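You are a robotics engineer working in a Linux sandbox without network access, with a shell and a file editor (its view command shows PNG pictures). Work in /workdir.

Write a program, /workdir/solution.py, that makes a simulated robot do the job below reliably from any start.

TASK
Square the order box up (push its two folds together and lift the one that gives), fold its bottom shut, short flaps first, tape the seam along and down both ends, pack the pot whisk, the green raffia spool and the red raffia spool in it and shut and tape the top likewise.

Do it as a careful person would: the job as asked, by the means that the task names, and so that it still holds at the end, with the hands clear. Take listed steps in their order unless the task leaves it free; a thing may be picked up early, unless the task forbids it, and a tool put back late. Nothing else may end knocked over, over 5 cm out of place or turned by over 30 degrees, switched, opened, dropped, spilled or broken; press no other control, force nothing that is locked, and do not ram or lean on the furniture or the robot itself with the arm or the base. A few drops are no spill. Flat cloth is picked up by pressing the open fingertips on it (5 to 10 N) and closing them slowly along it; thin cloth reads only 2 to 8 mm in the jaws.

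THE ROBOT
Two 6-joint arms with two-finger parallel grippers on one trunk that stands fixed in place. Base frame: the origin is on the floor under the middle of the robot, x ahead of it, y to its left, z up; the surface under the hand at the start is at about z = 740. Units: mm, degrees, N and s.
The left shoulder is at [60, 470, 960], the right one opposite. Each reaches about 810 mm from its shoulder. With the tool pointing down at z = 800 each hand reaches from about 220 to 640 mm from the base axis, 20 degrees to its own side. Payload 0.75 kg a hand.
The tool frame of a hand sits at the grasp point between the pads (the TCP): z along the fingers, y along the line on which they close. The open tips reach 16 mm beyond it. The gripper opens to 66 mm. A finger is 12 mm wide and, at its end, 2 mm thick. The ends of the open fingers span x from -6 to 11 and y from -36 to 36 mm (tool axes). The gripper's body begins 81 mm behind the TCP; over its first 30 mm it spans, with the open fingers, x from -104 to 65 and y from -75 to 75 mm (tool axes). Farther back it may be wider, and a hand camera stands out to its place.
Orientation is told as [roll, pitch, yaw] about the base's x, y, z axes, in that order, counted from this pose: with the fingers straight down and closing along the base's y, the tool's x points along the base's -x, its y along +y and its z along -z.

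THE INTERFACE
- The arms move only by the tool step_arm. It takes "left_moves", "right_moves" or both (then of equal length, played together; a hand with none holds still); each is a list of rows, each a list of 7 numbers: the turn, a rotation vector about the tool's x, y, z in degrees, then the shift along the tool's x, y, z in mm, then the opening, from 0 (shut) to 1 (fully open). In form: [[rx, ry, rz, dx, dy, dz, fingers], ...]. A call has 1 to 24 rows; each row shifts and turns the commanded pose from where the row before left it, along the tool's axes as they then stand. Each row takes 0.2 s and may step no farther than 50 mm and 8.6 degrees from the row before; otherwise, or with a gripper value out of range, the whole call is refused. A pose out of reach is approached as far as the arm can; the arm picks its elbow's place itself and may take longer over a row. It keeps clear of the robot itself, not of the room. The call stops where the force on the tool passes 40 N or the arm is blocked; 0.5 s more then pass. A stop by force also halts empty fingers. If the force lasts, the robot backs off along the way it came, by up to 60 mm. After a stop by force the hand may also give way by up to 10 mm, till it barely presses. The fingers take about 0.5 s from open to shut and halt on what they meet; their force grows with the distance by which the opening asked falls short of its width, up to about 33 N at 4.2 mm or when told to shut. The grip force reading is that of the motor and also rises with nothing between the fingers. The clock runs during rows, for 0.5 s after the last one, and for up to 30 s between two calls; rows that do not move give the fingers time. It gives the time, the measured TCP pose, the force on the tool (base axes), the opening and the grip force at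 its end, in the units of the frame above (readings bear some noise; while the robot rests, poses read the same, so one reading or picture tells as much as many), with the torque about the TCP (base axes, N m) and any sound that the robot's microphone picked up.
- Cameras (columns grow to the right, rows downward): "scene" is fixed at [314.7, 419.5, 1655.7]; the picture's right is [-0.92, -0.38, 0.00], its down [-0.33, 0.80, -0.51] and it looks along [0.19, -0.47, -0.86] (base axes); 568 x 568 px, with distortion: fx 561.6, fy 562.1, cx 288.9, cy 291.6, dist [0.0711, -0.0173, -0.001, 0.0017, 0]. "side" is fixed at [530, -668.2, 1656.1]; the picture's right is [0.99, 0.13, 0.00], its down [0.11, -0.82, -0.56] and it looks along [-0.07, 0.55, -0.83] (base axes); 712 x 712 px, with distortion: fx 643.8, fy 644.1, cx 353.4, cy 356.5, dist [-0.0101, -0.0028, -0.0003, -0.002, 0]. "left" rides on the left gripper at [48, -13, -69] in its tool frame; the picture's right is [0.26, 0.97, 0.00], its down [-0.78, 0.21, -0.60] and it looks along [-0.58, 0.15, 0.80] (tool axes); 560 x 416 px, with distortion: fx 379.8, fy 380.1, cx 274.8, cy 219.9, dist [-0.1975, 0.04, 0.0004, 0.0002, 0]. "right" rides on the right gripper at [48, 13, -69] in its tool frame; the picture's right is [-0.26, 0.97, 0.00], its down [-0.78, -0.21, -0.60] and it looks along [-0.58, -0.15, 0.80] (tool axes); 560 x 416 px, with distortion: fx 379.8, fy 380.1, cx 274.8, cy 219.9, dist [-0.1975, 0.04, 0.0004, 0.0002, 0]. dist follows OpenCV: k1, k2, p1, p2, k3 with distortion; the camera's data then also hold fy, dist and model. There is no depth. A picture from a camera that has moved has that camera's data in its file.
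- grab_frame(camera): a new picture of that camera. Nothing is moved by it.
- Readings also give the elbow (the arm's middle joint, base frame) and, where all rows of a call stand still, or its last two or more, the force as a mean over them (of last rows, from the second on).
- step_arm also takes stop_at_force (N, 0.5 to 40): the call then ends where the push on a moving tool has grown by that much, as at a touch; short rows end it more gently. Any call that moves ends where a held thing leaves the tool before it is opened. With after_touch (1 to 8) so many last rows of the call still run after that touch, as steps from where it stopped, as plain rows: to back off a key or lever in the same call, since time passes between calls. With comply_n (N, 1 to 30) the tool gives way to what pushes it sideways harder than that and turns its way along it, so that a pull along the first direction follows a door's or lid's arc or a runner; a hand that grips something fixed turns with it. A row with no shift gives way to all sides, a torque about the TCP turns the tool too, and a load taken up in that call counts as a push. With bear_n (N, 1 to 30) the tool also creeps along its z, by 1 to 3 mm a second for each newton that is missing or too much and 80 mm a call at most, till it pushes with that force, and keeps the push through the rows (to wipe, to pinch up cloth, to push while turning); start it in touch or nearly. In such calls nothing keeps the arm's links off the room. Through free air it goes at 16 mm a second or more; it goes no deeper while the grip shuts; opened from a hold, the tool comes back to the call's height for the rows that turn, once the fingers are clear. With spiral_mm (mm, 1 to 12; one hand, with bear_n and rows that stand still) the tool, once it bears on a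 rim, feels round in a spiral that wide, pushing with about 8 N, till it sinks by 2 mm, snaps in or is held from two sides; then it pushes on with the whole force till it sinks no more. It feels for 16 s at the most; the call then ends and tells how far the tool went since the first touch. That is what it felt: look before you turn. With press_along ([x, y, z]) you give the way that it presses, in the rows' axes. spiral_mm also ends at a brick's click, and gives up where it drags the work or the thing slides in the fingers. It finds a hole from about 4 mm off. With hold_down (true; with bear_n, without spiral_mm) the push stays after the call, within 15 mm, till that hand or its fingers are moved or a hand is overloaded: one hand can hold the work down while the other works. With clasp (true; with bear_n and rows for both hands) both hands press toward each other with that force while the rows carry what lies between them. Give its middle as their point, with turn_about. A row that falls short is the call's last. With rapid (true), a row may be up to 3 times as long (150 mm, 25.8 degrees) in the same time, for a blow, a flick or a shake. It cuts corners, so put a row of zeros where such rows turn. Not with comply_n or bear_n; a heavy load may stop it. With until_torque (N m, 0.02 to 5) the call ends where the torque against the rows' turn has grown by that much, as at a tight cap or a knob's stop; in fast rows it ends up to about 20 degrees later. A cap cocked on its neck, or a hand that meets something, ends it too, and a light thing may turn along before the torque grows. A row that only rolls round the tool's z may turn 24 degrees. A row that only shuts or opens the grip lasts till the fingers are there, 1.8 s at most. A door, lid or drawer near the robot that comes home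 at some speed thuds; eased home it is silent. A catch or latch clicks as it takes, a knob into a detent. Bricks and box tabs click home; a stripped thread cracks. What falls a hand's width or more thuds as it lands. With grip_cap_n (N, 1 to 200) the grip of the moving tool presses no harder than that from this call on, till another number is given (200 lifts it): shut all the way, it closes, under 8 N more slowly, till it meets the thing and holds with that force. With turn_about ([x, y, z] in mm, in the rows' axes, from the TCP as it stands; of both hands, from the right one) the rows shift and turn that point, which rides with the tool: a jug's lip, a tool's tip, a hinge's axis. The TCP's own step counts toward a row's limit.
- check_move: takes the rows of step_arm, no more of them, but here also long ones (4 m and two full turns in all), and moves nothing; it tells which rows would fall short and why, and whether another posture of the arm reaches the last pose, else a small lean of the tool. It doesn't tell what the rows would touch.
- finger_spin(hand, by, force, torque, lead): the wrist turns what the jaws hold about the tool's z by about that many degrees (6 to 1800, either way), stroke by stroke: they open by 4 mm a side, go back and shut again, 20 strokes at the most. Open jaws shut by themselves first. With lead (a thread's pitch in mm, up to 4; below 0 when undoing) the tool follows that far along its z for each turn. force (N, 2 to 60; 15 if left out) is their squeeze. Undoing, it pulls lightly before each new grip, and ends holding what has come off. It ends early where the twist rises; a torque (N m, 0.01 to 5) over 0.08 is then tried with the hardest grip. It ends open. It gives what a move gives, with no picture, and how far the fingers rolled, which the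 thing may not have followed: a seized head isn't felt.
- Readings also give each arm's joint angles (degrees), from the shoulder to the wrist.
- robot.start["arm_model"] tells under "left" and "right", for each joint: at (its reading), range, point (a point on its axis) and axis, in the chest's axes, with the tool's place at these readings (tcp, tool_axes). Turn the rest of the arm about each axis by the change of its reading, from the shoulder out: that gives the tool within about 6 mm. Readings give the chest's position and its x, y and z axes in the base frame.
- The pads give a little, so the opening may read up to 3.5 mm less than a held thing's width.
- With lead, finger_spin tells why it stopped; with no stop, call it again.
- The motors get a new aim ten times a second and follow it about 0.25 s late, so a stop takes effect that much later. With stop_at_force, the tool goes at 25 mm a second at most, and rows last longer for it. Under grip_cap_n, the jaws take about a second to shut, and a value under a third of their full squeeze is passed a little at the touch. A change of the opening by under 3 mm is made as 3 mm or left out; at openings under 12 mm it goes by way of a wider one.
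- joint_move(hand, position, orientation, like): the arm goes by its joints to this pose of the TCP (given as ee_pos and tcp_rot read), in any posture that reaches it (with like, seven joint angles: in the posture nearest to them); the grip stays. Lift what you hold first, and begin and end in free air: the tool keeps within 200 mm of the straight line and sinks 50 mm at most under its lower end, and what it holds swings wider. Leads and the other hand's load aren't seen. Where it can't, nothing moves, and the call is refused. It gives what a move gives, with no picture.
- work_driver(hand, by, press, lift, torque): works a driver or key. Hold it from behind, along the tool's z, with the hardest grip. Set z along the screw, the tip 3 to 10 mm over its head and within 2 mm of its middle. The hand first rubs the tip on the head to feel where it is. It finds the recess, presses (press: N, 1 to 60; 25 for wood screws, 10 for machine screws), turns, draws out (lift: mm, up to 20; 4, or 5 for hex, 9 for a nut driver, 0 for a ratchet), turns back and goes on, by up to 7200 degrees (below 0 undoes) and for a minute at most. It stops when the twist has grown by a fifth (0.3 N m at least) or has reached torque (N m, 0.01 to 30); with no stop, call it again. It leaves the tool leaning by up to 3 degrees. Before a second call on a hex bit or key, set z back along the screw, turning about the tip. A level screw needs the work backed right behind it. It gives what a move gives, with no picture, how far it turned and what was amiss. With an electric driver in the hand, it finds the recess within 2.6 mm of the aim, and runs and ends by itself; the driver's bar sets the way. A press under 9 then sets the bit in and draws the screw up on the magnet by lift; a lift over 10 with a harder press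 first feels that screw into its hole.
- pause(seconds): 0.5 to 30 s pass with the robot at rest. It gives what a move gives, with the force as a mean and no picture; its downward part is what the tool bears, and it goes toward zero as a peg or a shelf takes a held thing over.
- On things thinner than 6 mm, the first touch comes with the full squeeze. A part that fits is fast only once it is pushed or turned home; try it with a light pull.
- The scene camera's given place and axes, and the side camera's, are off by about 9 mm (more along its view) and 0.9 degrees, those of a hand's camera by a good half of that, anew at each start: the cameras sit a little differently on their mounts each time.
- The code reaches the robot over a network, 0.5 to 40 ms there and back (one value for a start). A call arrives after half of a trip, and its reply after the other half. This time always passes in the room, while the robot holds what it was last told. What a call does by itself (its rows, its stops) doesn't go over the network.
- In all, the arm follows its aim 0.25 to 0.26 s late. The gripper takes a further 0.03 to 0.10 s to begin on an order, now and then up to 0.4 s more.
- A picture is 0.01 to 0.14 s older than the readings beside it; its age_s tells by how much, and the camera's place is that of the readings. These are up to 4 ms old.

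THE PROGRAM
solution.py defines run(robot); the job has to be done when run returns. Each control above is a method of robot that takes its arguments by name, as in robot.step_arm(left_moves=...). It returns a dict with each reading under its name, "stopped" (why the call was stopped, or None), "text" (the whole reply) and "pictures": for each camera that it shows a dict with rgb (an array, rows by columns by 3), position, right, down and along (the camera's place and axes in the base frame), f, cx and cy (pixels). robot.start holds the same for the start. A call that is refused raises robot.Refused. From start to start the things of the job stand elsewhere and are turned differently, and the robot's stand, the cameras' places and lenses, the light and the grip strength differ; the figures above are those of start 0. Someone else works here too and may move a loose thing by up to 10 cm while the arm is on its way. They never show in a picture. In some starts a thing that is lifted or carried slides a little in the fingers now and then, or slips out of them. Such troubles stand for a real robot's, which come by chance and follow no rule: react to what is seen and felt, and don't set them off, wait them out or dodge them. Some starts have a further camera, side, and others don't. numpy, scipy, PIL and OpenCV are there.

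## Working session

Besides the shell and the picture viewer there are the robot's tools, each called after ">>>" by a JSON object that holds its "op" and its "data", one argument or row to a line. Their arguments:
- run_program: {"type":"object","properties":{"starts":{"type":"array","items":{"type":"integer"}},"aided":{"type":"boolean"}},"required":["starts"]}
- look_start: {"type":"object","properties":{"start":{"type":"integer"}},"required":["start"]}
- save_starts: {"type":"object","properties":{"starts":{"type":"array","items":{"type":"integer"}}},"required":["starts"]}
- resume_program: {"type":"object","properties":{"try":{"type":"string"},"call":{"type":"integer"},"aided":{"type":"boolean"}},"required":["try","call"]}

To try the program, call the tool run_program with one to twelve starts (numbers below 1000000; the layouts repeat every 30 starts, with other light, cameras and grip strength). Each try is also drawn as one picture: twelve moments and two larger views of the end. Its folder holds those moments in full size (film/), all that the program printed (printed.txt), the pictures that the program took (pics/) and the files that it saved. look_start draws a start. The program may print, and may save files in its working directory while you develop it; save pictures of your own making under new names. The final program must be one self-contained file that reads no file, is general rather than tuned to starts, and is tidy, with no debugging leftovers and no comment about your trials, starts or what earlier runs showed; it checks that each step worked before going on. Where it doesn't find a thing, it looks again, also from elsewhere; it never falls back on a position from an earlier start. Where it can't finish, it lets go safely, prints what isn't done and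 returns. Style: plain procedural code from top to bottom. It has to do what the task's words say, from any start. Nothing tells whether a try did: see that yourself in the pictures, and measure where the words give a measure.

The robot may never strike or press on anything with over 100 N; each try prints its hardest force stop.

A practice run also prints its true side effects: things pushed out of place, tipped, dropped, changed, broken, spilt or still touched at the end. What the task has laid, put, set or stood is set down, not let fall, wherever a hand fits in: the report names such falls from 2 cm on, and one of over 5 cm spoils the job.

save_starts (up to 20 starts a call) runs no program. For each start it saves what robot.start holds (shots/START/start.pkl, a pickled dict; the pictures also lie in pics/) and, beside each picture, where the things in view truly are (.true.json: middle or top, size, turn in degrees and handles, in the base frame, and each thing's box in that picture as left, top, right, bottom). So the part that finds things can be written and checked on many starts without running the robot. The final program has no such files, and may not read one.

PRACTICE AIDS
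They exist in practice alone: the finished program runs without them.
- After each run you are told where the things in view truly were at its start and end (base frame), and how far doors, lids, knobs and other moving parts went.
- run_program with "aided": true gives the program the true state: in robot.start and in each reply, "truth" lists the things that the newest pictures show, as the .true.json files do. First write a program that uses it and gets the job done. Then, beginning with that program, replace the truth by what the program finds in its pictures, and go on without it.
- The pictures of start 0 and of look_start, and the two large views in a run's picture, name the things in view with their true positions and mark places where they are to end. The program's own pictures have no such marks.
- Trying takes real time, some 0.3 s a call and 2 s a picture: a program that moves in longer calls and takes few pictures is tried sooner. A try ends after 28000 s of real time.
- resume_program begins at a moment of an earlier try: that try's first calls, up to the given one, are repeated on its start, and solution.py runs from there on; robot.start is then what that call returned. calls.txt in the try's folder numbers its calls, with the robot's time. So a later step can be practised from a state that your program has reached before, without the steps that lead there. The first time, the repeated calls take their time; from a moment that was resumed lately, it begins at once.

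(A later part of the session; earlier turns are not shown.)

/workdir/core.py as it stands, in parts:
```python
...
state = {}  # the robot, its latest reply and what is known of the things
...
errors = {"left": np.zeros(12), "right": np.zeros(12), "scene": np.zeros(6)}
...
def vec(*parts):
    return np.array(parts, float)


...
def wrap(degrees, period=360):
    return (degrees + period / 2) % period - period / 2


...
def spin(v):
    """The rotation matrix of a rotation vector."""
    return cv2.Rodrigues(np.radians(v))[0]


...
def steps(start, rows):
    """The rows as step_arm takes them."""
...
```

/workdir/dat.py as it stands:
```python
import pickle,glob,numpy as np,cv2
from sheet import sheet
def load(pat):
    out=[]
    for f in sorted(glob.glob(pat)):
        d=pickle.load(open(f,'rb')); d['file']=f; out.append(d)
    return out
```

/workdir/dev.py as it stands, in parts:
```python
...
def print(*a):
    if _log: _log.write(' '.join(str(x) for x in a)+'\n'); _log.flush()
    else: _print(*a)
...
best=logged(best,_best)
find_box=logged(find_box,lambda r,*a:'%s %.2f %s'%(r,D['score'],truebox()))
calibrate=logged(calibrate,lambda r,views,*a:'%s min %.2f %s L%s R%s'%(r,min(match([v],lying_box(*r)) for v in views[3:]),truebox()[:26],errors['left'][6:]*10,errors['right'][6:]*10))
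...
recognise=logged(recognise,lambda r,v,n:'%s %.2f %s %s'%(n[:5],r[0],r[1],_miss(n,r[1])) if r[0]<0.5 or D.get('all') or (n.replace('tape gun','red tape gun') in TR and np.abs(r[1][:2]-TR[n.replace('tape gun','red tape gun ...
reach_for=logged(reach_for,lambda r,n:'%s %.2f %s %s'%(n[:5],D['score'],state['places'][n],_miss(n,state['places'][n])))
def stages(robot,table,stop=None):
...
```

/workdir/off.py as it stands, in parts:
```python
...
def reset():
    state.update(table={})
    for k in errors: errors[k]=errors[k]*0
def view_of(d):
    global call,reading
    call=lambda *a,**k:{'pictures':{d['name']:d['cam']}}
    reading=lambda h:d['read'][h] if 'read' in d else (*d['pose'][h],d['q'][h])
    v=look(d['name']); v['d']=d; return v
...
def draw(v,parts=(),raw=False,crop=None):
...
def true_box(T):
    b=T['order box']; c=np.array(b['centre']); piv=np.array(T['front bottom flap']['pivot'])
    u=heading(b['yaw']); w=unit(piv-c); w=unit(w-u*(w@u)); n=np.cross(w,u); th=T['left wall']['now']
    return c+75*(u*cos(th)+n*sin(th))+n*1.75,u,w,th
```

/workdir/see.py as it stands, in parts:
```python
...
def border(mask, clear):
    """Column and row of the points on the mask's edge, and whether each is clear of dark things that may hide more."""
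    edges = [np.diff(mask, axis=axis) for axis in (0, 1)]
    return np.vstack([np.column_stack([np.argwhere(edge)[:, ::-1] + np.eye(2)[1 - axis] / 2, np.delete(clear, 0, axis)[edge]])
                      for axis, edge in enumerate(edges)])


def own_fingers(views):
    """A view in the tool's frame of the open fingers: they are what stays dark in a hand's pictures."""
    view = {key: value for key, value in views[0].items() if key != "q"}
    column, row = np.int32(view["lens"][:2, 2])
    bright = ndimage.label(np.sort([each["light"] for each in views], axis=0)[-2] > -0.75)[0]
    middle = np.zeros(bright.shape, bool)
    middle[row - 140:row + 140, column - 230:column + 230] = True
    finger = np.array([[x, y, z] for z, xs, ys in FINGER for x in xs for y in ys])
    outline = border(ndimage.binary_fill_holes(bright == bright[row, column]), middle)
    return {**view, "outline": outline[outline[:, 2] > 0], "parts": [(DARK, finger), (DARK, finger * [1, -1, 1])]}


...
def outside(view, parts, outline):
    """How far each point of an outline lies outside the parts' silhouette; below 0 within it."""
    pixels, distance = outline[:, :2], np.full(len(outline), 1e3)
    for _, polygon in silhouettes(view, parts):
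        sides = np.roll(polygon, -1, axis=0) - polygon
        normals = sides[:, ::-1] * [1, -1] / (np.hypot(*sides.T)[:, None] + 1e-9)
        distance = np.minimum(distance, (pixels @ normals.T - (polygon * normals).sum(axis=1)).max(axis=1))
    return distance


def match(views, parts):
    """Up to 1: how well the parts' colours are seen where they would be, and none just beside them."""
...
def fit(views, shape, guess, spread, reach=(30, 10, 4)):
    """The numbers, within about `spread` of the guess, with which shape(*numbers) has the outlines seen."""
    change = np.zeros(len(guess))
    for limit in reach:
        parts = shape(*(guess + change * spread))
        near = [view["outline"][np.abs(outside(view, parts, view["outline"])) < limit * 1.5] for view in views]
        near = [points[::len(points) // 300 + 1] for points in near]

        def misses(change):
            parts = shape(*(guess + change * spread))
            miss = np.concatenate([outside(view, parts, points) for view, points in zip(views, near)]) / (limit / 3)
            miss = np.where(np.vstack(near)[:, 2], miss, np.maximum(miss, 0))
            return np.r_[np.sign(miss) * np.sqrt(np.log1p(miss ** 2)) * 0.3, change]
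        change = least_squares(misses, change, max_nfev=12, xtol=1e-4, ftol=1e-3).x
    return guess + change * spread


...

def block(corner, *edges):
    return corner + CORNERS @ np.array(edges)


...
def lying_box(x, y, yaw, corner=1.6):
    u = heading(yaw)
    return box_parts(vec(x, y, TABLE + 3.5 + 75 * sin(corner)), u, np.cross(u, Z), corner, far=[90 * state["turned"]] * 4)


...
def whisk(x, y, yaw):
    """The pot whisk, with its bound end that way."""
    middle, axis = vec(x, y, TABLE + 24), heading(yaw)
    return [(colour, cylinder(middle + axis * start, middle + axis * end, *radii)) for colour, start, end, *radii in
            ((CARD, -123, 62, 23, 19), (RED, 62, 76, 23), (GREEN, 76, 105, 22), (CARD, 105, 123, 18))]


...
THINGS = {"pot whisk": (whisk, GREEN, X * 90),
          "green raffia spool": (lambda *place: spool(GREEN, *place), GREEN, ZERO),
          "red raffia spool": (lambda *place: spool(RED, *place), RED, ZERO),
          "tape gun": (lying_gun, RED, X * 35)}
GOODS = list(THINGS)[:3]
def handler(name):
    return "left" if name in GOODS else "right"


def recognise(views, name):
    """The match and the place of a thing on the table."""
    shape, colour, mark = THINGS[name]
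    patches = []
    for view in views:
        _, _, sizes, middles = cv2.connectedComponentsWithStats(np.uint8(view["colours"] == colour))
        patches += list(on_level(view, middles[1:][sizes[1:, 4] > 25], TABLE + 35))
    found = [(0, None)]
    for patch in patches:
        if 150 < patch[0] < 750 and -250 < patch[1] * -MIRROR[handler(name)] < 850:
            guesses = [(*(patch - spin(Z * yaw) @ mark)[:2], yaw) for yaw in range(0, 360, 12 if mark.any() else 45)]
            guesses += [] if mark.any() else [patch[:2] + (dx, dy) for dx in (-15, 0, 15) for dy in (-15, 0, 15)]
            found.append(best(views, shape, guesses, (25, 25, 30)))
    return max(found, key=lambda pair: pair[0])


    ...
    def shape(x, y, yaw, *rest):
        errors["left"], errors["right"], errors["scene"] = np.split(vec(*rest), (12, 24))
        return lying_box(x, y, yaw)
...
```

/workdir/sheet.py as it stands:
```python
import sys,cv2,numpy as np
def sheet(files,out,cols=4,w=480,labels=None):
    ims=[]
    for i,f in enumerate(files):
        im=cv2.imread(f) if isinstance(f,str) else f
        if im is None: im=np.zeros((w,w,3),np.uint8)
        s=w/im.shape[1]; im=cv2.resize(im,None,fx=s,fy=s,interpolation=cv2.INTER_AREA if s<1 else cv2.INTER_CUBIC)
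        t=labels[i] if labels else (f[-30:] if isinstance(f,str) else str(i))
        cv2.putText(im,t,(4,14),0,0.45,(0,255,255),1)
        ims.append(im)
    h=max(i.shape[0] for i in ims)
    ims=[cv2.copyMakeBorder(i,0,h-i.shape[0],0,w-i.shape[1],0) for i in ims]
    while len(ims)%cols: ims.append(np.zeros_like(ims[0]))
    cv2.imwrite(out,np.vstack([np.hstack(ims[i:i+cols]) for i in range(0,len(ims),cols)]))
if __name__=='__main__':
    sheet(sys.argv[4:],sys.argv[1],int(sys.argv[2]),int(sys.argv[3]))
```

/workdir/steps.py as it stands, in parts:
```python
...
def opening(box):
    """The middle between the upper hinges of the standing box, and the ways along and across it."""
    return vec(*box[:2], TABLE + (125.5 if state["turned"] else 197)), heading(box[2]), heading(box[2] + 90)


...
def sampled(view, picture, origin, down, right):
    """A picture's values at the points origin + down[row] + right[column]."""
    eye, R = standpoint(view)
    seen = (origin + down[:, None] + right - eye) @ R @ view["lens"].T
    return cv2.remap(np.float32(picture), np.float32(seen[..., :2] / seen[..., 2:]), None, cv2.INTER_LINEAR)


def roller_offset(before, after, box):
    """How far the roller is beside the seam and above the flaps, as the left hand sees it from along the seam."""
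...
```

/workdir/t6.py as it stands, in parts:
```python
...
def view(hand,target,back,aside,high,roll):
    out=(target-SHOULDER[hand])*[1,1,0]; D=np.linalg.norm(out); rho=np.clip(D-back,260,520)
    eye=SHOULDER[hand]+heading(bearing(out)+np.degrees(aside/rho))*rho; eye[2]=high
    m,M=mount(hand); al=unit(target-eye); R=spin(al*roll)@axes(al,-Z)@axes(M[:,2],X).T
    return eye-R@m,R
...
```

>>> {"op": "resume_program", "data": {
  "try": "071_start1",
  "call": 84,
  "aided": true
}}

```text
start 1: the program ran to its end; ended at 204 s after 71 calls; force stops 0; side effects: none; picture: runs/072_start1/film.png
truly, at the start (base frame, mm): order box middle [440.0, 24.0, 742.0], turned -73.0 degrees; pot whisk middle [502.0, 256.0, 764.0], turned -90.0 degrees; order box inside top [388.0, 9.0, 818.0], turned -73.0 degrees; green raffia spool middle [316.0, 254.0, 768.0], turned 142.0 degrees; red raffia spool middle [427.0, 340.0, 768.0], turned 110.0 degrees; order box front bottom flap middle [345.0, -4.0, 742.0], turned to 0.0 degrees (shut 90.0, open 0.0); order box left bottom flap middle [331.0, 57.0, 748.0], turned to 0.0 degrees (shut 90.0, open 0.0); order box back bottom flap middle [388.0, -148.0, 751.0], turned to 0.0 degrees (shut 90.0, open 0.0); order box left wall middle [422.0, 84.0, 748.0], turned to 2.0 degrees (shut 90.0, open 0.0); order box right bottom flap middle [410.0, -207.0, 744.0], turned to -0.0 degrees (shut 90.0, open 0.0); order box back wall middle [483.0, -119.0, 751.0], turned to 178.0 degrees (shut 90.0, open 0.0); order box left top flap middle [513.0, 112.0, 748.0], turned to 0.0 degrees (shut 90.0, open 0.0); order box right wall middle [501.0, -179.0, 744.0], turned to 2.0 degrees (shut 90.0, open 0.0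); order box front top flap middle [534.0, 53.0, 742.0], turned to 0.0 degrees (shut 90.0, open 0.0); order box back top flap middle [578.0, -91.0, 751.0], turned to 0.0 degrees (shut 90.0, open 0.0)
truly, at the end (base frame, mm): order box middle [446.0, -18.0, 742.0], turned -73.0 degrees; pot whisk middle [461.0, 280.0, 765.0], turned -89.0 degrees; order box inside top [393.0, -34.0, 818.0], turned -73.0 degrees; green raffia spool middle [343.0, 377.0, 768.0], turned 142.0 degrees; red raffia spool middle [423.0, 345.0, 768.0], turned 114.0 degrees; order box right bottom flap middle [416.0, -249.0, 744.0], turned to 0.0 degrees (shut 90.0, open 0.0); order box back bottom flap middle [394.0, -190.0, 751.0], turned to 0.0 degrees (shut 90.0, open 0.0); order box right wall middle [507.0, -222.0, 744.0], turned to 2.0 degrees (shut 90.0, open 0.0); order box back wall middle [489.0, -162.0, 751.0], turned to 178.0 degrees (shut 90.0, open 0.0); red tape gun middle [559.0, -411.0, 769.0], turned -14.0 degrees; order box right top flap middle [598.0, -195.0, 744.0], turned to 0.0 degrees (shut 90.0, open 0.0); order box back top flap middle [583.0, -133.0, 751.0], turned to 0.0 degrees (shut 90.0, open 0.0); order box front bottom flap middle [351.0, -46.0, 742.0], turned to 0.1 degrees (shut 90.0, open 0.0); order box left wall middle [428.0, 42.0, 748.0], turned to 2.0 degrees (shut 90.0, open 0.0); order box left top flap middle [519.0, 69.0, 748.0], turned to 0.0 degrees (shut 90.0, open 0.0)
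truly, parts that move: order box front bottom flap turns from 90 (shut) to 0 (open) degrees: 0 at the start, 0 to 0.1 on the way, 0.1 at the end; order box left bottom flap turns from 90 (shut) to 0 (open) degrees: 0 at the start, 0 to 0 on the way, 0 at the end; order box back bottom flap turns from 90 (shut) to 0 (open) degrees: 0 at the start, 0 to 0 on the way, 0 at the end; order box left wall turns from 90 (shut) to 0 (open) degrees: 2 at the start, 2 to 2 on the way, 2 at the end; order box right bottom flap turns from 90 (shut) to 0 (open) degrees: -0 at the start, -0 to -0 on the way, 0 at the end; order box back wall turns from 90 (shut) to 0 (open) degrees: 178 at the start, 178 to 178 on the way, 178 at the end; order box left top flap turns from 90 (shut) to 0 (open) degrees: 0 at the start, 0 to 0 on the way, 0 at the end; order box right wall turns from 90 (shut) to 0 (open) degrees: 2 at the start, 2 to 2 on the way, 2 at the end
```

```bash
cd /workdir && ./L 200 072
```

```text
072_start1
resumed 071_start1/state/137.5.pkl room 0.9
 push_folds:808 l e[-1 2 3] F[-8 6 -4] w0 q[35 10 74 12 83 -44] | r e[-1 -0 -9] F[-14 -6 -7] w66 q[21 24 54 15 100 14]
     tips L [405.0, 172.0, 1067.7] R [486.7, -278.9, 1056.1] T[463 -50 746] yaw -80 wz 0 th 2 bot 0 0 0 0
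 push_folds:809 l e[1 -1 3] F[2 -1 3] w0 q[36 32 105 23 32 -62] | r e[-4 -3 -7] F[2 2 5] w66 q[21 39 91 19 50 -2]
     tips L [407.1, 169.2, 758.0] R [483.1, -281.0, 747.8] T[463 -50 746] yaw -80 wz 0 th 2 bot 0 0 0 0
 push_folds:811 l e[-1 2 4] F[-10 9 17] w0 q[36 34 106 24 30 -63] | r e[2 1 5] F[0 -0 4] w66 q[21 40 90 20 48 -3]
     tips L [405.1, 172.5, 739.7] R [490.0, -277.3, 740.6] T[463 -50 746] yaw -80 wz 0 th 2 bot 0 0 0 0
 push_folds:813 l e[1 1 2] F[-6 4 1] w0 q[36 34 105 22 31 -62] | r e[-2 -1 -1] F[3 0 -7] w66 q[22 39 90 19 50 -1]
     tips L [406.8, 168.5, 741.4] R [484.8, -276.3, 748.2] T[463 -50 746] yaw -80 wz 0 th 2 bot 0 0 0 0
 push_folds:815 l e[1 5 0] F[-12 12 12] w0 q[36 35 104 22 31 -61] | r e[1 0 2] F[-6 -3 -1] w66 q[23 39 90 19 49 -0]
     tips L [408.4, 165.7, 740.0] R [485.8, -264.5, 750.9] T[463 -50 746] yaw -80 wz 0 th 2 bot 0 0 0 0
 push_folds:815 l e[-1 -3 0] F[-3 3 5] w0 q[37 35 103 22 31 -61] | r e[-7 17 3] F[-4 -2 -1] w66 q[25 39 90 20 49 0]
     tips L [406.4, 157.2, 740.1] R [479.3, -247.4, 752.1] T[463 -56 746] yaw -79 wz 0 th 2 bot 0 0 0 0
 push_folds:815 l e[-9 -16 0] F[-6 5 4] w0 q[39 35 103 23 31 -61] | r e[-19 42 5] F[-0 0 -2] w66 q[28 39 89 21 49 -0]
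     tips L [398.9, 144.7, 739.9] R [468.2, -222.2, 753.7] T[464 -66 746] yaw -77 wz 0 th 2 bot 0 0 0 0
 push_folds:823 l e[-9 -15 1] F[-7 6 4] w0 q[41 35 102 22 30 -57] | r e[-23 40 6] F[1 0 -8] w66 q[33 37 88 20 51 7]
     tips L [389.6, 129.7, 740.7] R [446.4, -180.0, 774.4] T[464 -78 746] yaw -75 wz 0 th 2 bot 0 0 0 0
 push_folds:823 l e[-16 -28 4] F[-5 6 3] w0 q[43 36 102 23 30 -58] | r e[-42 66 9] F[5 2 -5] w66 q[37 37 88 22 51 7]
     tips L [383.3, 115.9, 743.5] R [429.5, -153.4, 777.6] T[468 -90 746] yaw -73 wz 0 th 2 bot 0 0 0 0
 push_folds:823 l e[-16 -29 4] F[-6 6 4] w0 q[43 36 102 22 30 -58] | r e[-42 66 8] F[2 2 -7] w66 q[37 37 88 22 51 7]
     tips L [383.3, 115.7, 743.6] R [428.4, -152.4, 781.0] T[468 -90 746] yaw -73 wz 0 th 2 bot 0 0 0 0
 push_folds:825 l e[-14 -27 3] F[0 -1 1] w0 q[43 36 102 22 30 -58] | r e[-40 58 5] F[-0 -1 -6] w66 q[37 34 87 20 54 9]
     tips L [385.2, 116.8, 743.3] R [429.0, -153.7, 803.3] T[468 -90 746] yaw -73 wz 0 th 2 bot 0 0 0 0
 push_folds:825 l e[-8 -20 3] F[-2 1 3] w0 q[42 36 102 22 30 -58] | r e[-30 42 2] F[0 1 -8] w66 q[37 32 84 18 59 13]
     tips L [391.2, 124.4, 742.9] R [435.3, -154.6, 833.9] T[468 -90 746] yaw -73 wz 0 th 2 bot 0 0 0 0
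 push_folds:826 l e[-9 -14 -1] F[2 -2 -5] w0 q[42 36 99 20 33 -54] | r e[-25 33 1] F[2 -0 -8] w66 q[37 32 81 18 62 15]
     tips L [392.4, 116.0, 752.1] R [438.1, -150.6, 849.0] T[468 -90 746] yaw -73 wz 0 th 2 bot 0 0 0 0
 push_folds:826 l e[-8 -12 -1] F[0 -1 -6] w0 q[43 34 97 18 36 -51] | r e[-24 31 4] F[-4 -4 -4] w66 q[39 32 77 17 65 19]
     tips L [395.3, 109.1, 769.2] R [435.6, -133.9, 869.9] T[468 -90 746] yaw -73 wz 0 th 2 bot 0 0 0 0
 push_folds:826 l e[-7 -10 -1] F[8 -9 -7] w0 q[42 33 99 18 36 -52] | r e[-22 24 2] F[-12 -10 -2] w66 q[41 33 71 16 68 23]
     tips L [394.6, 119.5, 773.7] R [431.9, -110.1, 887.0] T[468 -90 746] yaw -73 wz 0 th 2 bot 0 0 0 0
 push_folds:826 l e[-6 -7 -2] F[9 -8 -5] w0 q[41 31 101 19 36 -54] | r e[-19 16 -2] F[-12 -12 -1] w66 q[44 37 64 14 72 28]
     tips L [394.1, 130.9, 775.4] R [427.9, -84.0, 893.8] T[468 -90 746] yaw -73 wz 0 th 2 bot 0 0 0 0
 push_folds:826 l e[-4 -3 -3] F[9 -7 -6] w0 q[40 30 103 20 35 -56] | r e[-16 10 -8] F[-13 -13 -2] w66 q[46 42 55 13 75 32]
     tips L [394.9, 143.1, 774.7] R [424.8, -57.2, 890.3] T[468 -90 746] yaw -73 wz 0 th 2 bot 0 0 0 0
 push_folds:827 l e[1 -0 -2] F[8 -7 -7] w0 q[37 28 106 20 35 -58]
     tips L [395.7, 166.2, 780.5] R [424.9, -57.0, 890.5] T[468 -90 746] yaw -73 wz 0 th 2 bot 0 0 0 0
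 push_folds:827 l e[0 2 -1] F[-0 -1 -5] w0 q[32 5 104 14 60 -53]
     tips L [386.2, 218.0, 946.7] R [425.1, -56.8, 890.5] T[468 -90 746] yaw -73 wz 0 th 2 bot 0 0 0 0
 push_folds:828 r e[-9 4 -10] F[-14 -16 -3] w66 q[48 46 48 12 78 34]
     tips L [386.1, 218.7, 947.4] R [426.6, -38.2, 885.5] T[468 -90 746] yaw -73 wz 0 th 2 bot 0 0 0 0
 push_folds:828 r e[-6 0 -7] F[-14 -16 -2] w66 q[49 51 40 12 79 37]
     tips L [386.4, 218.6, 947.8] R [424.1, -12.2, 878.3] T[468 -90 746] yaw -73 wz 0 th 2 bot 0 0 0 0
 push_folds:828 r e[-1 -1 -5] F[-5 -6 1] w66 q[51 54 39 12 72 39]
     tips L [386.8, 218.2, 948.5] R [422.6, 19.2, 858.3] T[468 -90 746] yaw -73 wz 0 th 2 bot 0 0 0 0
 push_folds:828 r e[-2 -1 -4] F[-7 -10 2] w66 q[52 55 40 12 69 39]
     tips L [386.9, 218.1, 948.9] R [419.8, 31.8, 846.8] T[468 -90 746] yaw -73 wz 0 th 2 bot 0 0 0 0
 push_folds:830 r e[-3 0 -3] F[3 3 -6] w66 q[51 51 40 12 74 39]
     tips L [387.5, 217.6, 950.7] R [423.2, 10.0, 877.0] T[468 -90 746] yaw -73 wz 0 th 2 bot 0 0 0 0
 push_folds:830 r e[-3 0 -4] F[12 14 -2] w66 q[47 47 43 12 81 36]
     tips L [387.6, 217.6, 950.9] R [431.2, -36.6, 903.6] T[468 -90 746] yaw -73 wz 0 th 2 bot 0 0 0 0
 push_folds:830 r e[-2 1 -2] F[17 17 3] w66 q[44 40 53 13 79 32]
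     tips L [387.8, 217.8, 951.1] R [439.5, -73.4, 921.9] T[468 -90 746] yaw -73 wz 0 th 2 bot 0 0 0 0
 push_folds:830 r e[-1 0 5] F[-14 -14 -6] w66 q[44 40 43 12 88 34]
     tips L [387.8, 217.8, 951.2] R [440.4, -74.4, 973.1] T[468 -90 746] yaw -73 wz 0 th 2 bot 0 0 0 0
TROUBLE square the box does not look as it should
```

```bash
cd /workdir && ls runs/072_start1/data | head -20; cat Y
```

```text
086_right.pkl
088_right.pkl
092_right.pkl
094_right.pkl
097_right.pkl
099_right.pkl
101_right.pkl
103_right.pkl
105_right.pkl
107_right.pkl
110_right.pkl
112_right.pkl
114_right.pkl
116_right.pkl
118_right.pkl
120_right.pkl
122_right.pkl
124_right.pkl
126_right.pkl
128_right.pkl
#!/usr/bin/env python3
# Y cols width run|- cam idx,idx|all x y z halfmm [cam ...]  crops about a 3D point (halfmm 0 = whole)
import sys,glob,cv2,numpy as np,os
from sheet import sheet
from lib0 import loadcam,project
if os.path.exists('/workdir/v/a.png'): os.remove('/workdir/v/a.png')
r=sys.argv[3]; d=sorted(glob.glob('/workdir/runs/%s*/'%('' if r=='-' else r)))[-1]; ims=[]; a=sys.argv[4:]
while a:
    cam,idx,x,y,z,w=a[:6]; a=a[6:]; f=sorted(glob.glob(d+'pics/*_%s.png'%cam)); P=np.array([x,y,z],float); w=float(w)
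    I=range(len(f)) if idx=='all' else range(*slice(*[int(k) if k else None for k in idx.split(':')]).indices(len(f))) if ':' in idx else [int(i) for i in idx.split(',')]
    for i in I:
        if i>=len(f): continue
        c=loadcam(f[i]); im=c['rgb'][...,::-1]
        if w:
            uv=project(c,P); s=w*c['f']/((P-c['position'])@c['along']); n=int(sys.argv[2])
            im=cv2.warpAffine(im,np.array([[2*s/n,0,uv[0]-s],[0,2*s/n,uv[1]-s]]),(n,n),flags=cv2.INTER_CUBIC|cv2.WARP_INVERSE_MAP)
        im=np.ascontiguousarray(im); cv2.putText(im,os.path.basename(f[i])[:-4],(3,14),0,.5,(0,255,255),1); ims.append(im)
sheet(ims,'/workdir/v/a.png',int(sys.argv[1]),int(sys.argv[2]))
```

```bash
cd /workdir && ./Y 3 400 072 right 2,3,4,5,6,7 490 -255 745 0
```

```text
(no output)
```

View /workdir/v/a.png

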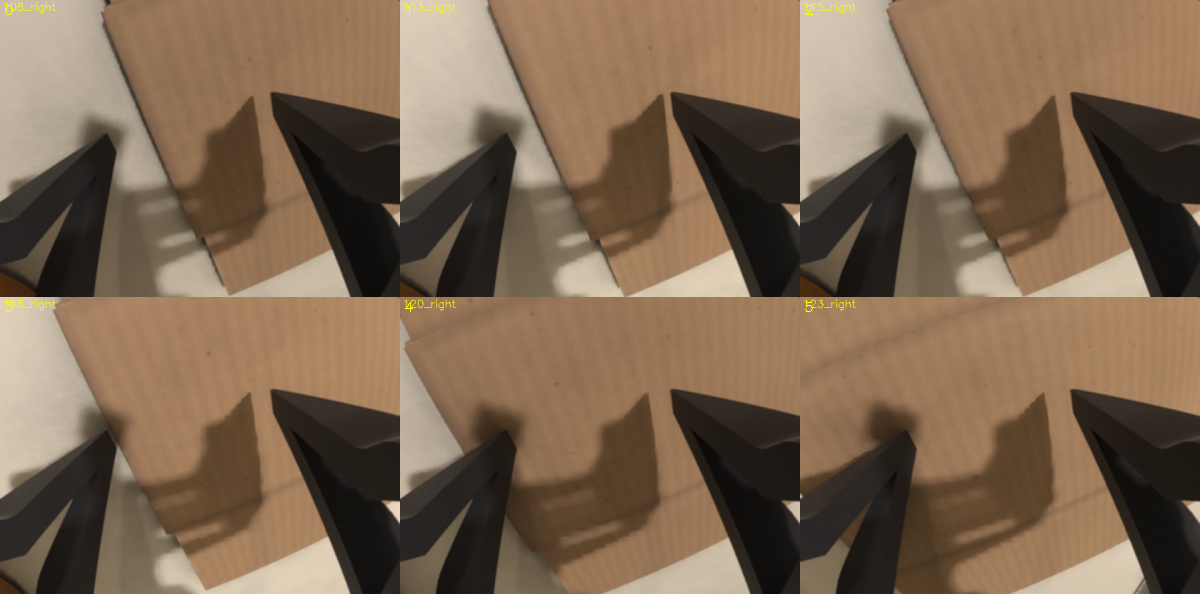

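```bash
cd /workdir
cat > c15.py <<'E'
from off import *
from sheet import sheet
import sys
def load(r,*idx):
    D=[pickle.load(open(glob.glob('runs/%s/data/%03d_*.pkl'%(r.replace('_','_start'),i))[0],'rb')) for i in idx]
    state.update(D[0]['state']); errors.update(D[0]['errors']); return [view_of(d) for d in D],D[-1]['truth']
ims=[]
for r,idx,names in (('071_18',(31,32),GOODS[1:]),('071_1',(32,33),GOODS[:1]),('071_0',(95,96),GOODS[:1])):
    V,T=load(r,*idx)
    for n in names:
        t=T[n]; pl=vec(*t['centre'][:2]) if 'spool' in n else vec(*t['centre'][:2],t['yaw']+90)
        if n=='pot whisk' and match(V,whisk(*pl))<match(V,whisk(*(pl+[0,0,180]))): pl[2]+=180
        sh=THINGS[n][0]; print(r,n,pl,[round(match([v],sh(*pl)),2) for v in V],[best([v],sh,[pl],(25,25,30)) for v in V])
        for v in V: ims+=[draw(v,sh(*pl),True,50),draw(v,sh(*pl),False,50)]
sheet(ims,'v/a.png',4,260)
E
python3 c15.py
```

```text
071_18 green raffia spool [468. 328.] [np.float64(-0.83), np.float64(-0.0)] [(np.float64(-1.1709497206703912), array([460.2, 293.7])), (np.float64(0.260469573550551), array([477.8, 323.6]))]
071_18 red raffia spool [677. 214.] [np.float64(-0.78), np.float64(0.48)] [(np.float64(-1.072676056338028), array([695.6, 215.9])), (np.float64(0.738204833141542), array([681.4, 207.9]))]
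071_1 pot whisk [502. 256. 180.] [np.float64(0.32), np.float64(0.62)] [(np.float64(0.12819875776397513), array([472.7, 251.8, 187.2])), (np.float64(0.30207646031438), array([481.7, 252.1, 180.6]))]
071_0 pot whisk [432.  15. 184.] [np.float64(0.69), np.float64(0.42)] [(np.float64(0.696457513313267), array([431.3,  16.5, 183.6])), (np.float64(-0.14419324868380304), array([464.1,  12.3, 196.9]))]
```

View /workdir/v/a.png

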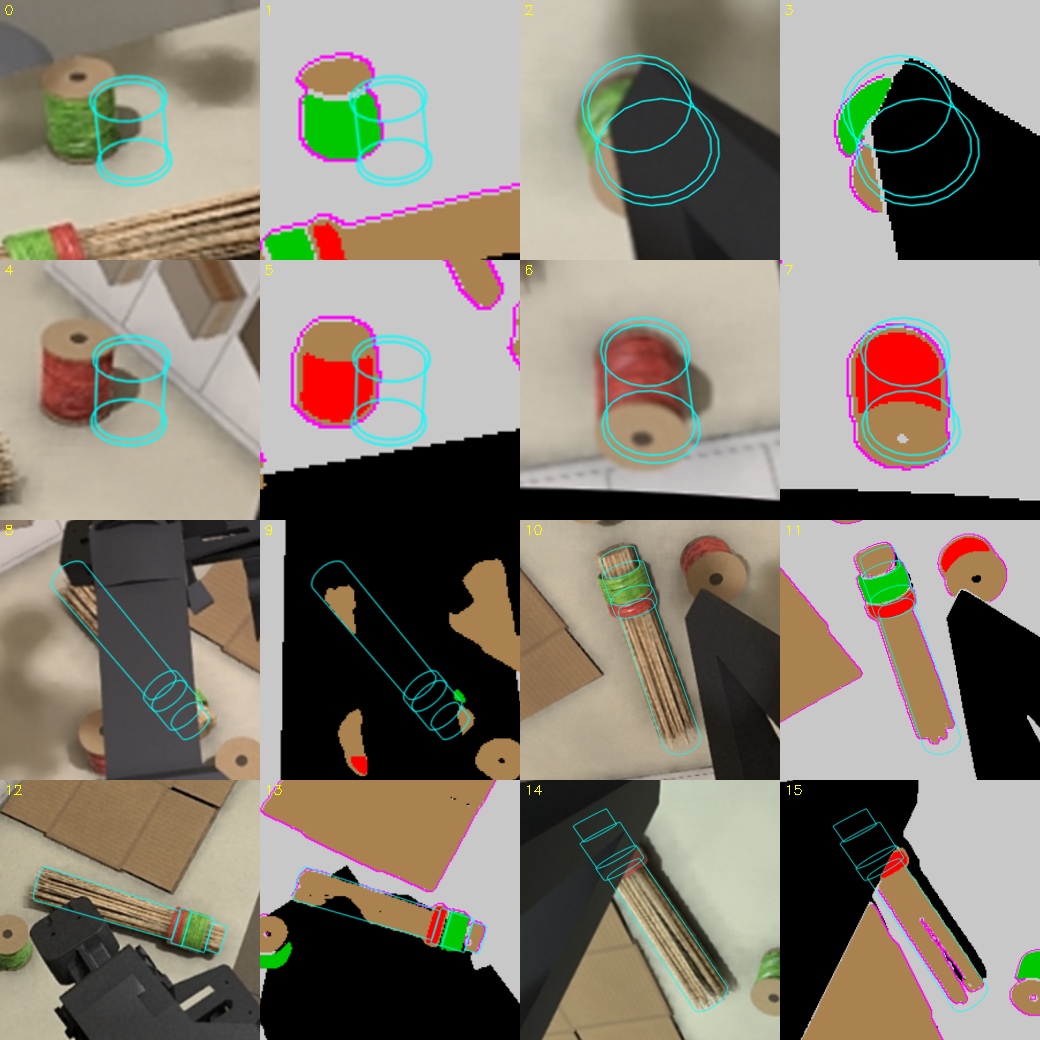

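```bash
cd /workdir && cat > c16.py <<'E'
from off import *
from sheet import sheet
import sys
def loadcal(r,lo,hi):
    fs=[f for f in sorted(glob.glob('runs/%s/data/*.pkl'%r.replace('_','_start'))) if lo<=int(f.split('/')[-1][:3])<=hi]
    D=[pickle.load(open(f,'rb')) for f in fs]; reset(); state.update(turned=False); return [view_of(d) for d in D],D[-1]['truth']
if __name__=='__main__':
  ims=[]
  for r,lo,hi in(('071_0',0,25),('071_18',0,26)):
    V,T=loadcal(r,lo,hi)
    guesses = [(x, y, yaw) for x in range(300, 660, 40) for y in range(-460, 80, 40) for yaw in range(-126, -50, 12)]
    _,b=best(V[:3],lying_box,guesses,(50,50,10)); print(b); b=calibrate(V,b); print(b,true_box(T)[0],errors['scene'],errors['left'],[round(float(match([v],lying_box(*b))),2) for v in V])
    ims+=[draw(V[i],lying_box(*b),False)[100:-100,100:-100] for i in((0,1,3,4,5,6) if r=='071_0' else (0,1))]
  sheet(ims,'v/a.png',4,300)
E
python3 c16.py
```

```text
[ 492.1 -248.6  -97.3]
[ 504.3 -260.1  -95.5] [ 503.2 -262.5  746.4] [ -1.6  -9.9 -10.2  -1.   -0.5  -0.8] [ 3.6 -2.2 -0.9 -0.1  0.7  0.1  1.8  0.5  0.8 -0.7 -3.  -0.9] [0.92, 0.36, 0.79, 0.64, 0.62, 0.85, 0.75, 0.9, 0.94, 0.94, 0.93]
[ 473.1 -181.8  -57.2]
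[ 474.5 -180.4  -62.8] [ 471.2 -174.2  746.4] [-4.7  4.  -1.5  0.1 -1.1  0.5] [ 2.  -1.   4.6  0.1  0.4 -0.2  0.8  0.3 -0.  -0.6 -3.1  4.4] [0.71, 0.53, 0.76, 0.94, 0.9, 0.92, 0.9, 0.89, 0.94, 0.95, 0.94]
```

View /workdir/v/a.png

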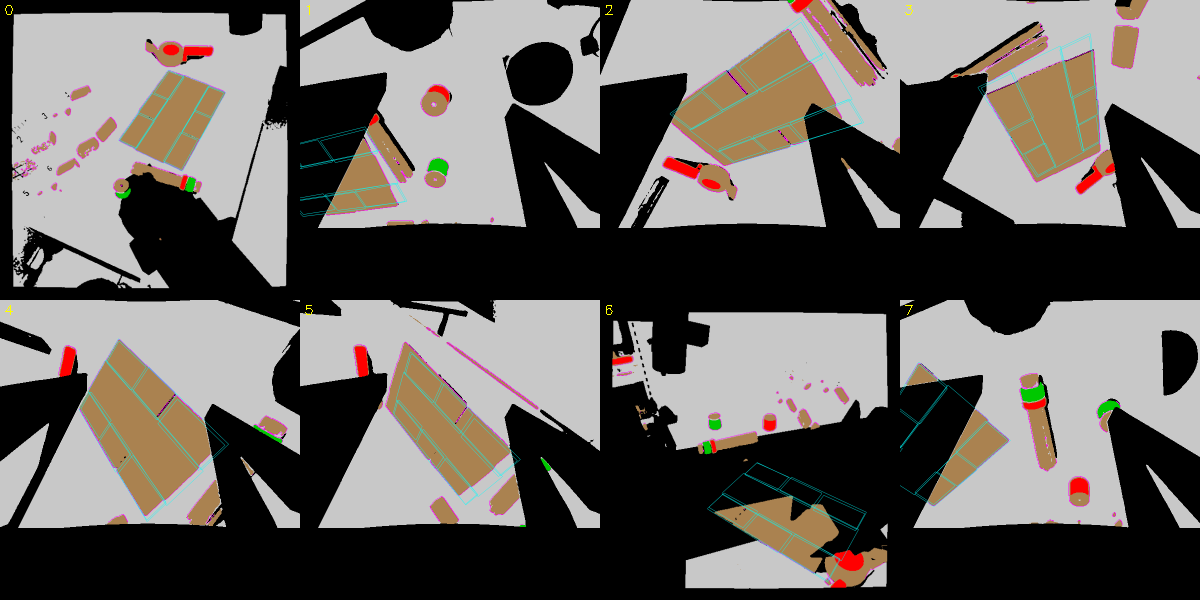

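```bash
cd /workdir && python3 - <<'E'
s=open('see.py').read()
def rep(a,b):
    global s
    assert s.count(a)==1,(s.count(a),a); s=s.replace(a,b)
rep('''    """Column and row of the points on the mask's edge, and whether each is clear of dark things that may hide more."""
    edges = [np.diff(mask, axis=axis) for axis in (0, 1)]
    return np.vstack([np.column_stack([np.argwhere(edge)[:, ::-1] + np.eye(2)[1 - axis] / 2, np.delete(clear, 0, axis)[edge]])
                      for axis, edge in enumerate(edges)])
''','''    """The points on the mask's edge: column, row, the way out, and whether clear of dark things that may hide more."""
    down, right = np.gradient(cv2.GaussianBlur(np.float32(~mask), (0, 0), 2))
    more, edges = np.dstack([right, down, clear]), [np.diff(mask, axis=axis) for axis in (0, 1)]
    return np.vstack([np.hstack([np.argwhere(edge)[:, ::-1] + np.eye(2)[1 - axis] / 2, np.delete(more, 0, axis)[edge]])
                      for axis, edge in enumerate(edges)])
''')
rep('''    outline = border(ndimage.binary_fill_holes(bright == bright[row, column]), middle)
    return {**view, "outline": outline[outline[:, 2] > 0],''','''    outline = border(~ndimage.binary_fill_holes(bright == bright[row, column]), middle)
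    return {**view, "outline": outline[outline[:, 4] > 0],''')
rep('''    """How far each point of an outline lies outside the parts' silhouette; below 0 within it."""
    pixels, distance = outline[:, :2], np.full(len(outline), 1e3)
''','''    """How far each point of an outline lies outside the parts' silhouette (below 0 within), and the way out there."""
    distance, out = np.full(len(outline), 1e3), np.zeros((len(outline), 2))
''')
rep('''        distance = np.minimum(distance, (pixels @ normals.T - (polygon * normals).sum(axis=1)).max(axis=1))
    return distance
''','''        beyond = outline[:, :2] @ normals.T - (polygon * normals).sum(axis=1)
        nearer = beyond.max(axis=1) < distance
        distance[nearer], out[nearer] = beyond[nearer].max(axis=1), normals[beyond[nearer].argmax(axis=1)]
    return distance, out


def along_silhouette(view, parts, limit):
    """Some of the outline's points that are near the silhouette and face its way."""
    distance, out = outside(view, parts, view["outline"])
    facing = view["outline"][:, 2:4]
    points = view["outline"][(abs(distance) < limit) & ((facing * out).sum(axis=1) > 0.6 * np.hypot(*facing.T))]
    return points[::len(points) // 300 + 1]
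''')
rep('''        parts = shape(*(guess + change * spread))
        near = [view["outline"][np.abs(outside(view, parts, view["outline"])) < limit * 1.5] for view in views]
        near = [points[::len(points) // 300 + 1] for points in near]
''','''        parts = shape(*(guess + change * spread))
        near = [along_silhouette(view, parts, limit * 1.5) for view in views]
''')
rep("outside(view, parts, points) for view","outside(view, parts, points)[0] for view")
rep("np.vstack(near)[:, 2]","np.vstack(near)[:, 4]")
rep('''def block(corner''','''def climb(views, shape, guess, strides):
    """The match and the place that strides in x, y and yaw lead to from a guess, as long as the match grows."""
    top = match(views, shape(*guess)), vec(*guess)
    for stride in strides:
        for _ in range(5):
            turn = top[1][2] if len(guess) == 3 else 0
            moves = (spin(Z * turn) * [1, 1, 0.5]).T[:len(guess), :len(guess)] * stride
            tries = [(match(views, shape(*place)), place) for place in top[1] + np.vstack([moves, -moves])]
            if max(score for score, _ in tries) <= top[0]:
                break
            top = max(tries, key=lambda pair: pair[0])
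    return top


def block(corner''')
rep('''            found.append(best(views, shape, guesses, (25, 25, 30)))''','''            found.append(climb(views, shape, max(guesses, key=lambda guess: match(views, shape(*guess))), (10, 5, 2)))''')
open('see.py','w').write(s)
E
python3 c16.py; cat > c17.py <<'E'
from off import *
from sheet import sheet
import sys,time
# all pictures of seek / reach_for by a hand: recognise from that view alone
for f in sorted(glob.glob('runs/07[01]*/data/*.pkl')+glob.glob('runs/069*/data/*.pkl')):
    d=pickle.load(open(f,'rb'))
    if d['name']=='scene' or not d['tag'].startswith(('seek','reach_for')): continue
    state.update(d['state']); errors.update(d['errors']); v=view_of(d); out=[]; t0=time.time()
    for n in THINGS:
        if handler(n)!=d['name']: continue
        t=d['truth'].get(n.replace('tape gun','red tape gun')); s,p=recognise([v],n)
        out.append('%s %.2f %s'%(n[:3],s,'' if p is None or t is None else np.int32(p[:2]-t['centre'][:2]).tolist()+([int(wrap(p[2]-t['yaw']-90*(n!='tape gun'),180))] if len(p)>2 else [])))
    print(f[5:-4].replace('start','').replace('/data',''),d['tag'][:4],' | '.join(out),'%.1fs'%(time.time()-t0))
E
python3 c17.py
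```

```text
[ 501.3 -262.2 -101. ]
[ 505.2 -262.3  -95.9] [ 503.2 -262.5  746.4] [  0.1 -11.2 -11.3  -0.9  -0.5  -0.4] [ 3.7 -1.5 -1.  -0.   0.2 -0.  -0.   0.   0.1 -0.5  0.1 -0.6] [0.92, 0.6, 0.79, 0.9, 0.92, 0.94, 0.9, 0.9, 0.95, 0.94, 0.93]
[ 461.8 -179.7  -54.2]
[ 474.2 -180.3  -62.8] [ 471.2 -174.2  746.4] [-0.1 -4.1 -2.  -0.8  0.5  0.2] [ 2.  -0.9  4.6  0.2  0.4 -0.2  0.8  0.2 -0.  -0.6 -3.1  4.4] [0.76, 0.53, 0.76, 0.94, 0.9, 0.92, 0.9, 0.89, 0.94, 0.95, 0.95]
069_7/337_left reac pot 0.63 [-5, -3, 0] | gre 0.75 [-3, -4] | red 0.89 [-2, -4] 0.5s
069_7/339_left reac pot 0.84 [-6, -4, 0] | gre 0.36 [204, -105, 82] | red 0.52 [-2, -4] 0.5s
069_7/363_left reac pot 0.00  | gre 0.76 [-4, -3] | red 0.88 [0, -5] 0.2s
069_7/365_left reac pot 0.00  | gre 0.00  | red 0.92 [1, -5] 0.1s
069_7/388_left reac pot 0.00  | gre 0.00  | red 0.86 [-2, -3] 0.1s
069_7/390_left reac pot 0.00  | gre 0.00  | red 0.88 [-2, -4] 0.1s
070_7/467_right reac tap 0.84 [61, -11, -49] 0.2s
070_7/469_right reac tap 0.64 [0, 2, 5] 1.4s
071_0/074_right seek tap 0.84 [4, 5, 1] 0.6s
071_0/077_left seek pot 0.00  | gre 0.66 [0, 0] | red 0.72 [0, 1] 0.3s
071_0/080_left reac pot 0.19 [80, 22, 70] | gre 0.73 [0, 0] | red 0.81 [-1, 1] 0.3s
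071_0/082_left reac pot 0.47 [-17, 3, -2] | gre 0.79 [-2, 1] | red 0.83 [0, 2] 0.7s
071_0/096_left seek pot 0.00  | gre 0.67 [0, 0] | red 0.69 [-1, 1] 0.4s
071_0/099_left seek pot 0.59 [0, 5, 1] | gre 0.63 [-2, 0] | red 0.77 [-2, 0] 0.6s
071_0/103_left reac pot 0.00  | gre 0.74 [0, 3] | red 0.00  0.2s
071_0/105_left reac pot 0.18 [4, 152, -28] | gre 0.77 [0, 3] | red 0.00  0.3s
071_0/117_left seek pot 0.00  | gre 0.63 [-1, 1] | red 0.69 [0, 1] 0.6s
071_0/120_left seek pot 0.61 [0, 4, 0] | gre 0.61 [-3, 0] | red 0.76 [-2, 0] 1.0s
071_0/123_left reac pot 0.66 [2, -3, -3] | gre 0.35 [-209, -236, 79] | red 0.58 [-1, 0] 0.6s
071_0/125_left reac pot 0.65 [39, 270, -37] | gre 0.78 [5, 1] | red 0.00  0.3s
071_0/137_left seek pot 0.66 [2, 2, 0] | gre 0.64 [0, 0] | red 0.70 [0, 2] 0.6s
071_0/140_left seek pot 0.65 [0, 1, 1] | gre 0.62 [-1, 0] | red 0.75 [-2, 0] 0.5s
071_1/030_right seek tap 0.38 [54, -28, -39] 0.4s
071_1/033_left seek pot 0.74 [-1, -3, 0] | gre 0.62 [-5, -2] | red 0.79 [-5, -1] 0.5s
071_1/036_left seek pot 0.63 [-5, -5, 0] | gre 0.69 [-8, -2] | red 0.45 [-9, -4] 0.6s
071_1/039_left seek pot 0.80 [0, 2, 2] | gre 0.70 [-1, 0] | red 0.76 [-4, -2] 0.6s
071_1/042_left reac pot 0.73 [-5, 3, 1] | gre 0.75 [-7, 0] | red 0.83 [-9, -2] 0.5s
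071_1/044_left reac pot 0.66 [-6, 1, 0] | gre 0.76 [-7, 0] | red 0.86 [-10, -2] 0.6s
071_1/054_left seek pot 0.73 [-2, -3, 0] | gre 0.66 [-4, -4] | red 0.81 [-5, -2] 0.5s
071_1/057_left reac pot 0.78 [-2, -2, 0] | gre 0.74 [-5, -3] | red 0.76 [-5, -1] 0.6s
071_1/059_left reac pot 0.00  | gre 0.00  | red 0.82 [-3, -4] 0.1s
071_1/070_left seek pot 0.78 [-2, -1, 0] | gre 0.65 [-5, -2] | red 0.86 [-6, -2] 0.5s
071_18/029_right seek tap 0.44 [66, 4, -38] 0.2s
071_18/032_left seek pot 0.68 [9, -3, 0] | gre 0.31 [-83, -147, -45] | red 0.78 [6, -7] 0.7s
071_18/035_left seek pot 0.62 [7, -8, -2] | gre 0.65 [5, -4] | red 0.76 [2, -7] 0.5s
071_18/038_left seek pot 0.70 [11, 0, 0] | gre 0.65 [11, -3] | red 0.11 [4, 1] 0.5s
071_3/029_right seek tap 0.85 [-2, -3, 1] 0.2s
071_3/032_left seek pot 0.56 [4, -8, 0] | gre 0.66 [1, -6] | red 0.75 [2, -6] 0.6s
071_3/035_left reac pot 0.13 [110, -182, -37] | gre 0.63 [0, -5] | red 0.84 [2, -4] 0.3s
071_3/037_left reac pot 0.00  | gre 0.38 [3, -6] | red 0.87 [2, -4] 0.4s
071_3/052_left seek pot 0.66 [3, -8, 0] | gre 0.69 [1, -6] | red 0.74 [4, -5] 0.5s
071_3/055_left reac pot 0.15 [115, -200, -30] | gre 0.77 [1, -5] | red 0.00  0.2s
071_3/057_left reac pot 0.41 [46, -68, 61] | gre 0.83 [2, -4] | red 0.00  0.2s
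071_3/070_left seek pot 0.65 [3, -8, 0] | gre 0.65 [2, -6] | red 0.77 [3, -6] 0.5s
071_3/073_left reac pot 0.71 [4, -8, 0] | gre 0.67 [6, -6] | red 0.58 [6, -6] 0.5s
071_3/075_left reac pot 0.00  | gre 0.00  | red 0.71 [3, -5] 0.1s
071_3/088_left seek pot 0.72 [5, -4, 0] | gre 0.61 [2, -5] | red 0.73 [4, -5] 0.5s
071_3/198_right reac tap 0.85 [67, 16, 2] 0.3s
071_3/200_right reac tap 0.78 [5, -11, -4] 0.5s
```

```bash
cd /workdir && ls runs/071_start3/data | tail -9 | tr '\n' ' '; ./V 3 400 071_3:198,200,210,215,218:r; python3 - <<'E'
import pickle,glob
for f in sorted(glob.glob('/workdir/runs/071_start3/data/*.pkl'))[-6:]:
    d=pickle.load(open(f,'rb')); g=d['truth'].get('red tape gun'); print(f[-14:],g and {k:g[k] for k in('centre','yaw','tilt','handles')},d['state'].get('hold'),d['state']['places'].get('tape gun'))
E
```

```text
183_left.pkl 184_right.pkl 193_scene.pkl 194_right.pkl 198_right.pkl 200_right.pkl 209_left.pkl 215_left.pkl 218_left.pkl /194_right.pkl {'centre': [501.0, -443.0, 769.0], 'yaw': 6.0, 'tilt': 0, 'handles': [[409.0, -471.0, 769.0]]} None [ 496.60730542 -447.69487495    7.25883778]
/198_right.pkl {'centre': [501.0, -443.0, 769.0], 'yaw': 6.0, 'tilt': 0, 'handles': [[409.0, -471.0, 769.0]]} None [ 496.60730542 -447.69487495    7.25883778]
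/200_right.pkl {'centre': [501.0, -443.0, 769.0], 'yaw': 6.0, 'tilt': 0, 'handles': [[409.0, -471.0, 769.0]]} None [ 500.03972478 -445.61088935    6.65507769]
a/209_left.pkl {'centre': [377.0, -514.0, 981.0], 'yaw': -180.0, 'tilt': 49, 'handles': [[439.0, -496.0, 1051.0]]} [50.  5.] [ 500.03972478 -445.61088935    6.65507769]
a/215_left.pkl {'centre': [564.0, -351.0, 1101.0], 'yaw': 138.0, 'tilt': 89, 'handles': [[565.0, -350.0, 1196.0]]} [50.  5.] [ 500.03972478 -445.61088935    6.65507769]
a/218_left.pkl {'centre': [579.0, -339.0, 1104.0], 'yaw': 70.0, 'tilt': 108, 'handles': [[556.0, -357.0, 1194.0]]} [31.06122449  6.        ] [ 500.03972478 -445.61088935    6.65507769]Traceback (most recent call last):
  File "/workdir/./V", line 9, in <module>
    f=glob.glob('runs/%s/data/%03d_*.pkl'%(r.replace('_','_start'),int(i)))[0]; d=pickle.load(open(f,'rb'))
      ~~~~~~~~~~~~~~~~~~~~~~~~~~~~~~~~~~~~~~~~~~~~~~~~~~~~~~~~~~~~~~~~~~~~~^^^
IndexError: list index out of range
```

View /workdir/v/a.png

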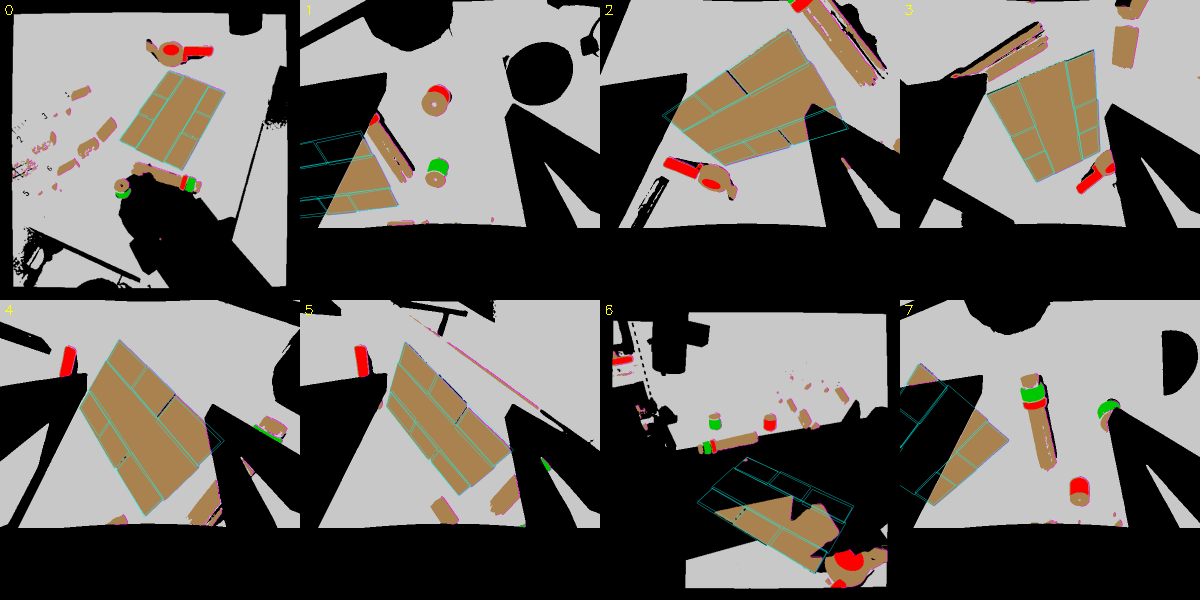

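```bash
cd /workdir && cat > c18.py <<'E'
from off import *
exec(open('/workdir/steps.py').read())
from sheet import sheet
ims=[]
for r,i0,i1 in (('071_start3',209,215),('071_start3',209,218)):
    D=[pickle.load(open('runs/%s/data/%03d_left.pkl'%(r,i),'rb')) for i in(i0,i1)]
    state.update(D[0]['state']); errors.update(D[0]['errors']); a,b=[view_of(d) for d in D]; box=state['box']
    middle,u,v=opening(box); across, high = np.arange(-110, 110), np.arange(-30, 130)
    change = np.clip(np.abs(b["shades"] - a["shades"]).sum(axis=2), 0.2, 0.5)
    S=sampled(b, change, middle + u * 200, np.outer(high, Z), np.outer(across, v))
    print(roller_offset(a,b,box))
    ims+=[draw(a,(),True)[100:-100,100:-100],draw(b,(),True)[100:-100,100:-100],cv2.cvtColor(np.uint8((S[::-1,::-1]-.2)*800),cv2.COLOR_GRAY2BGR)]
sheet(ims,'v/a.png',3,420)
E
python3 c18.py
```

```text
(np.float64(-66.28571428571428), np.int64(29))
None
```

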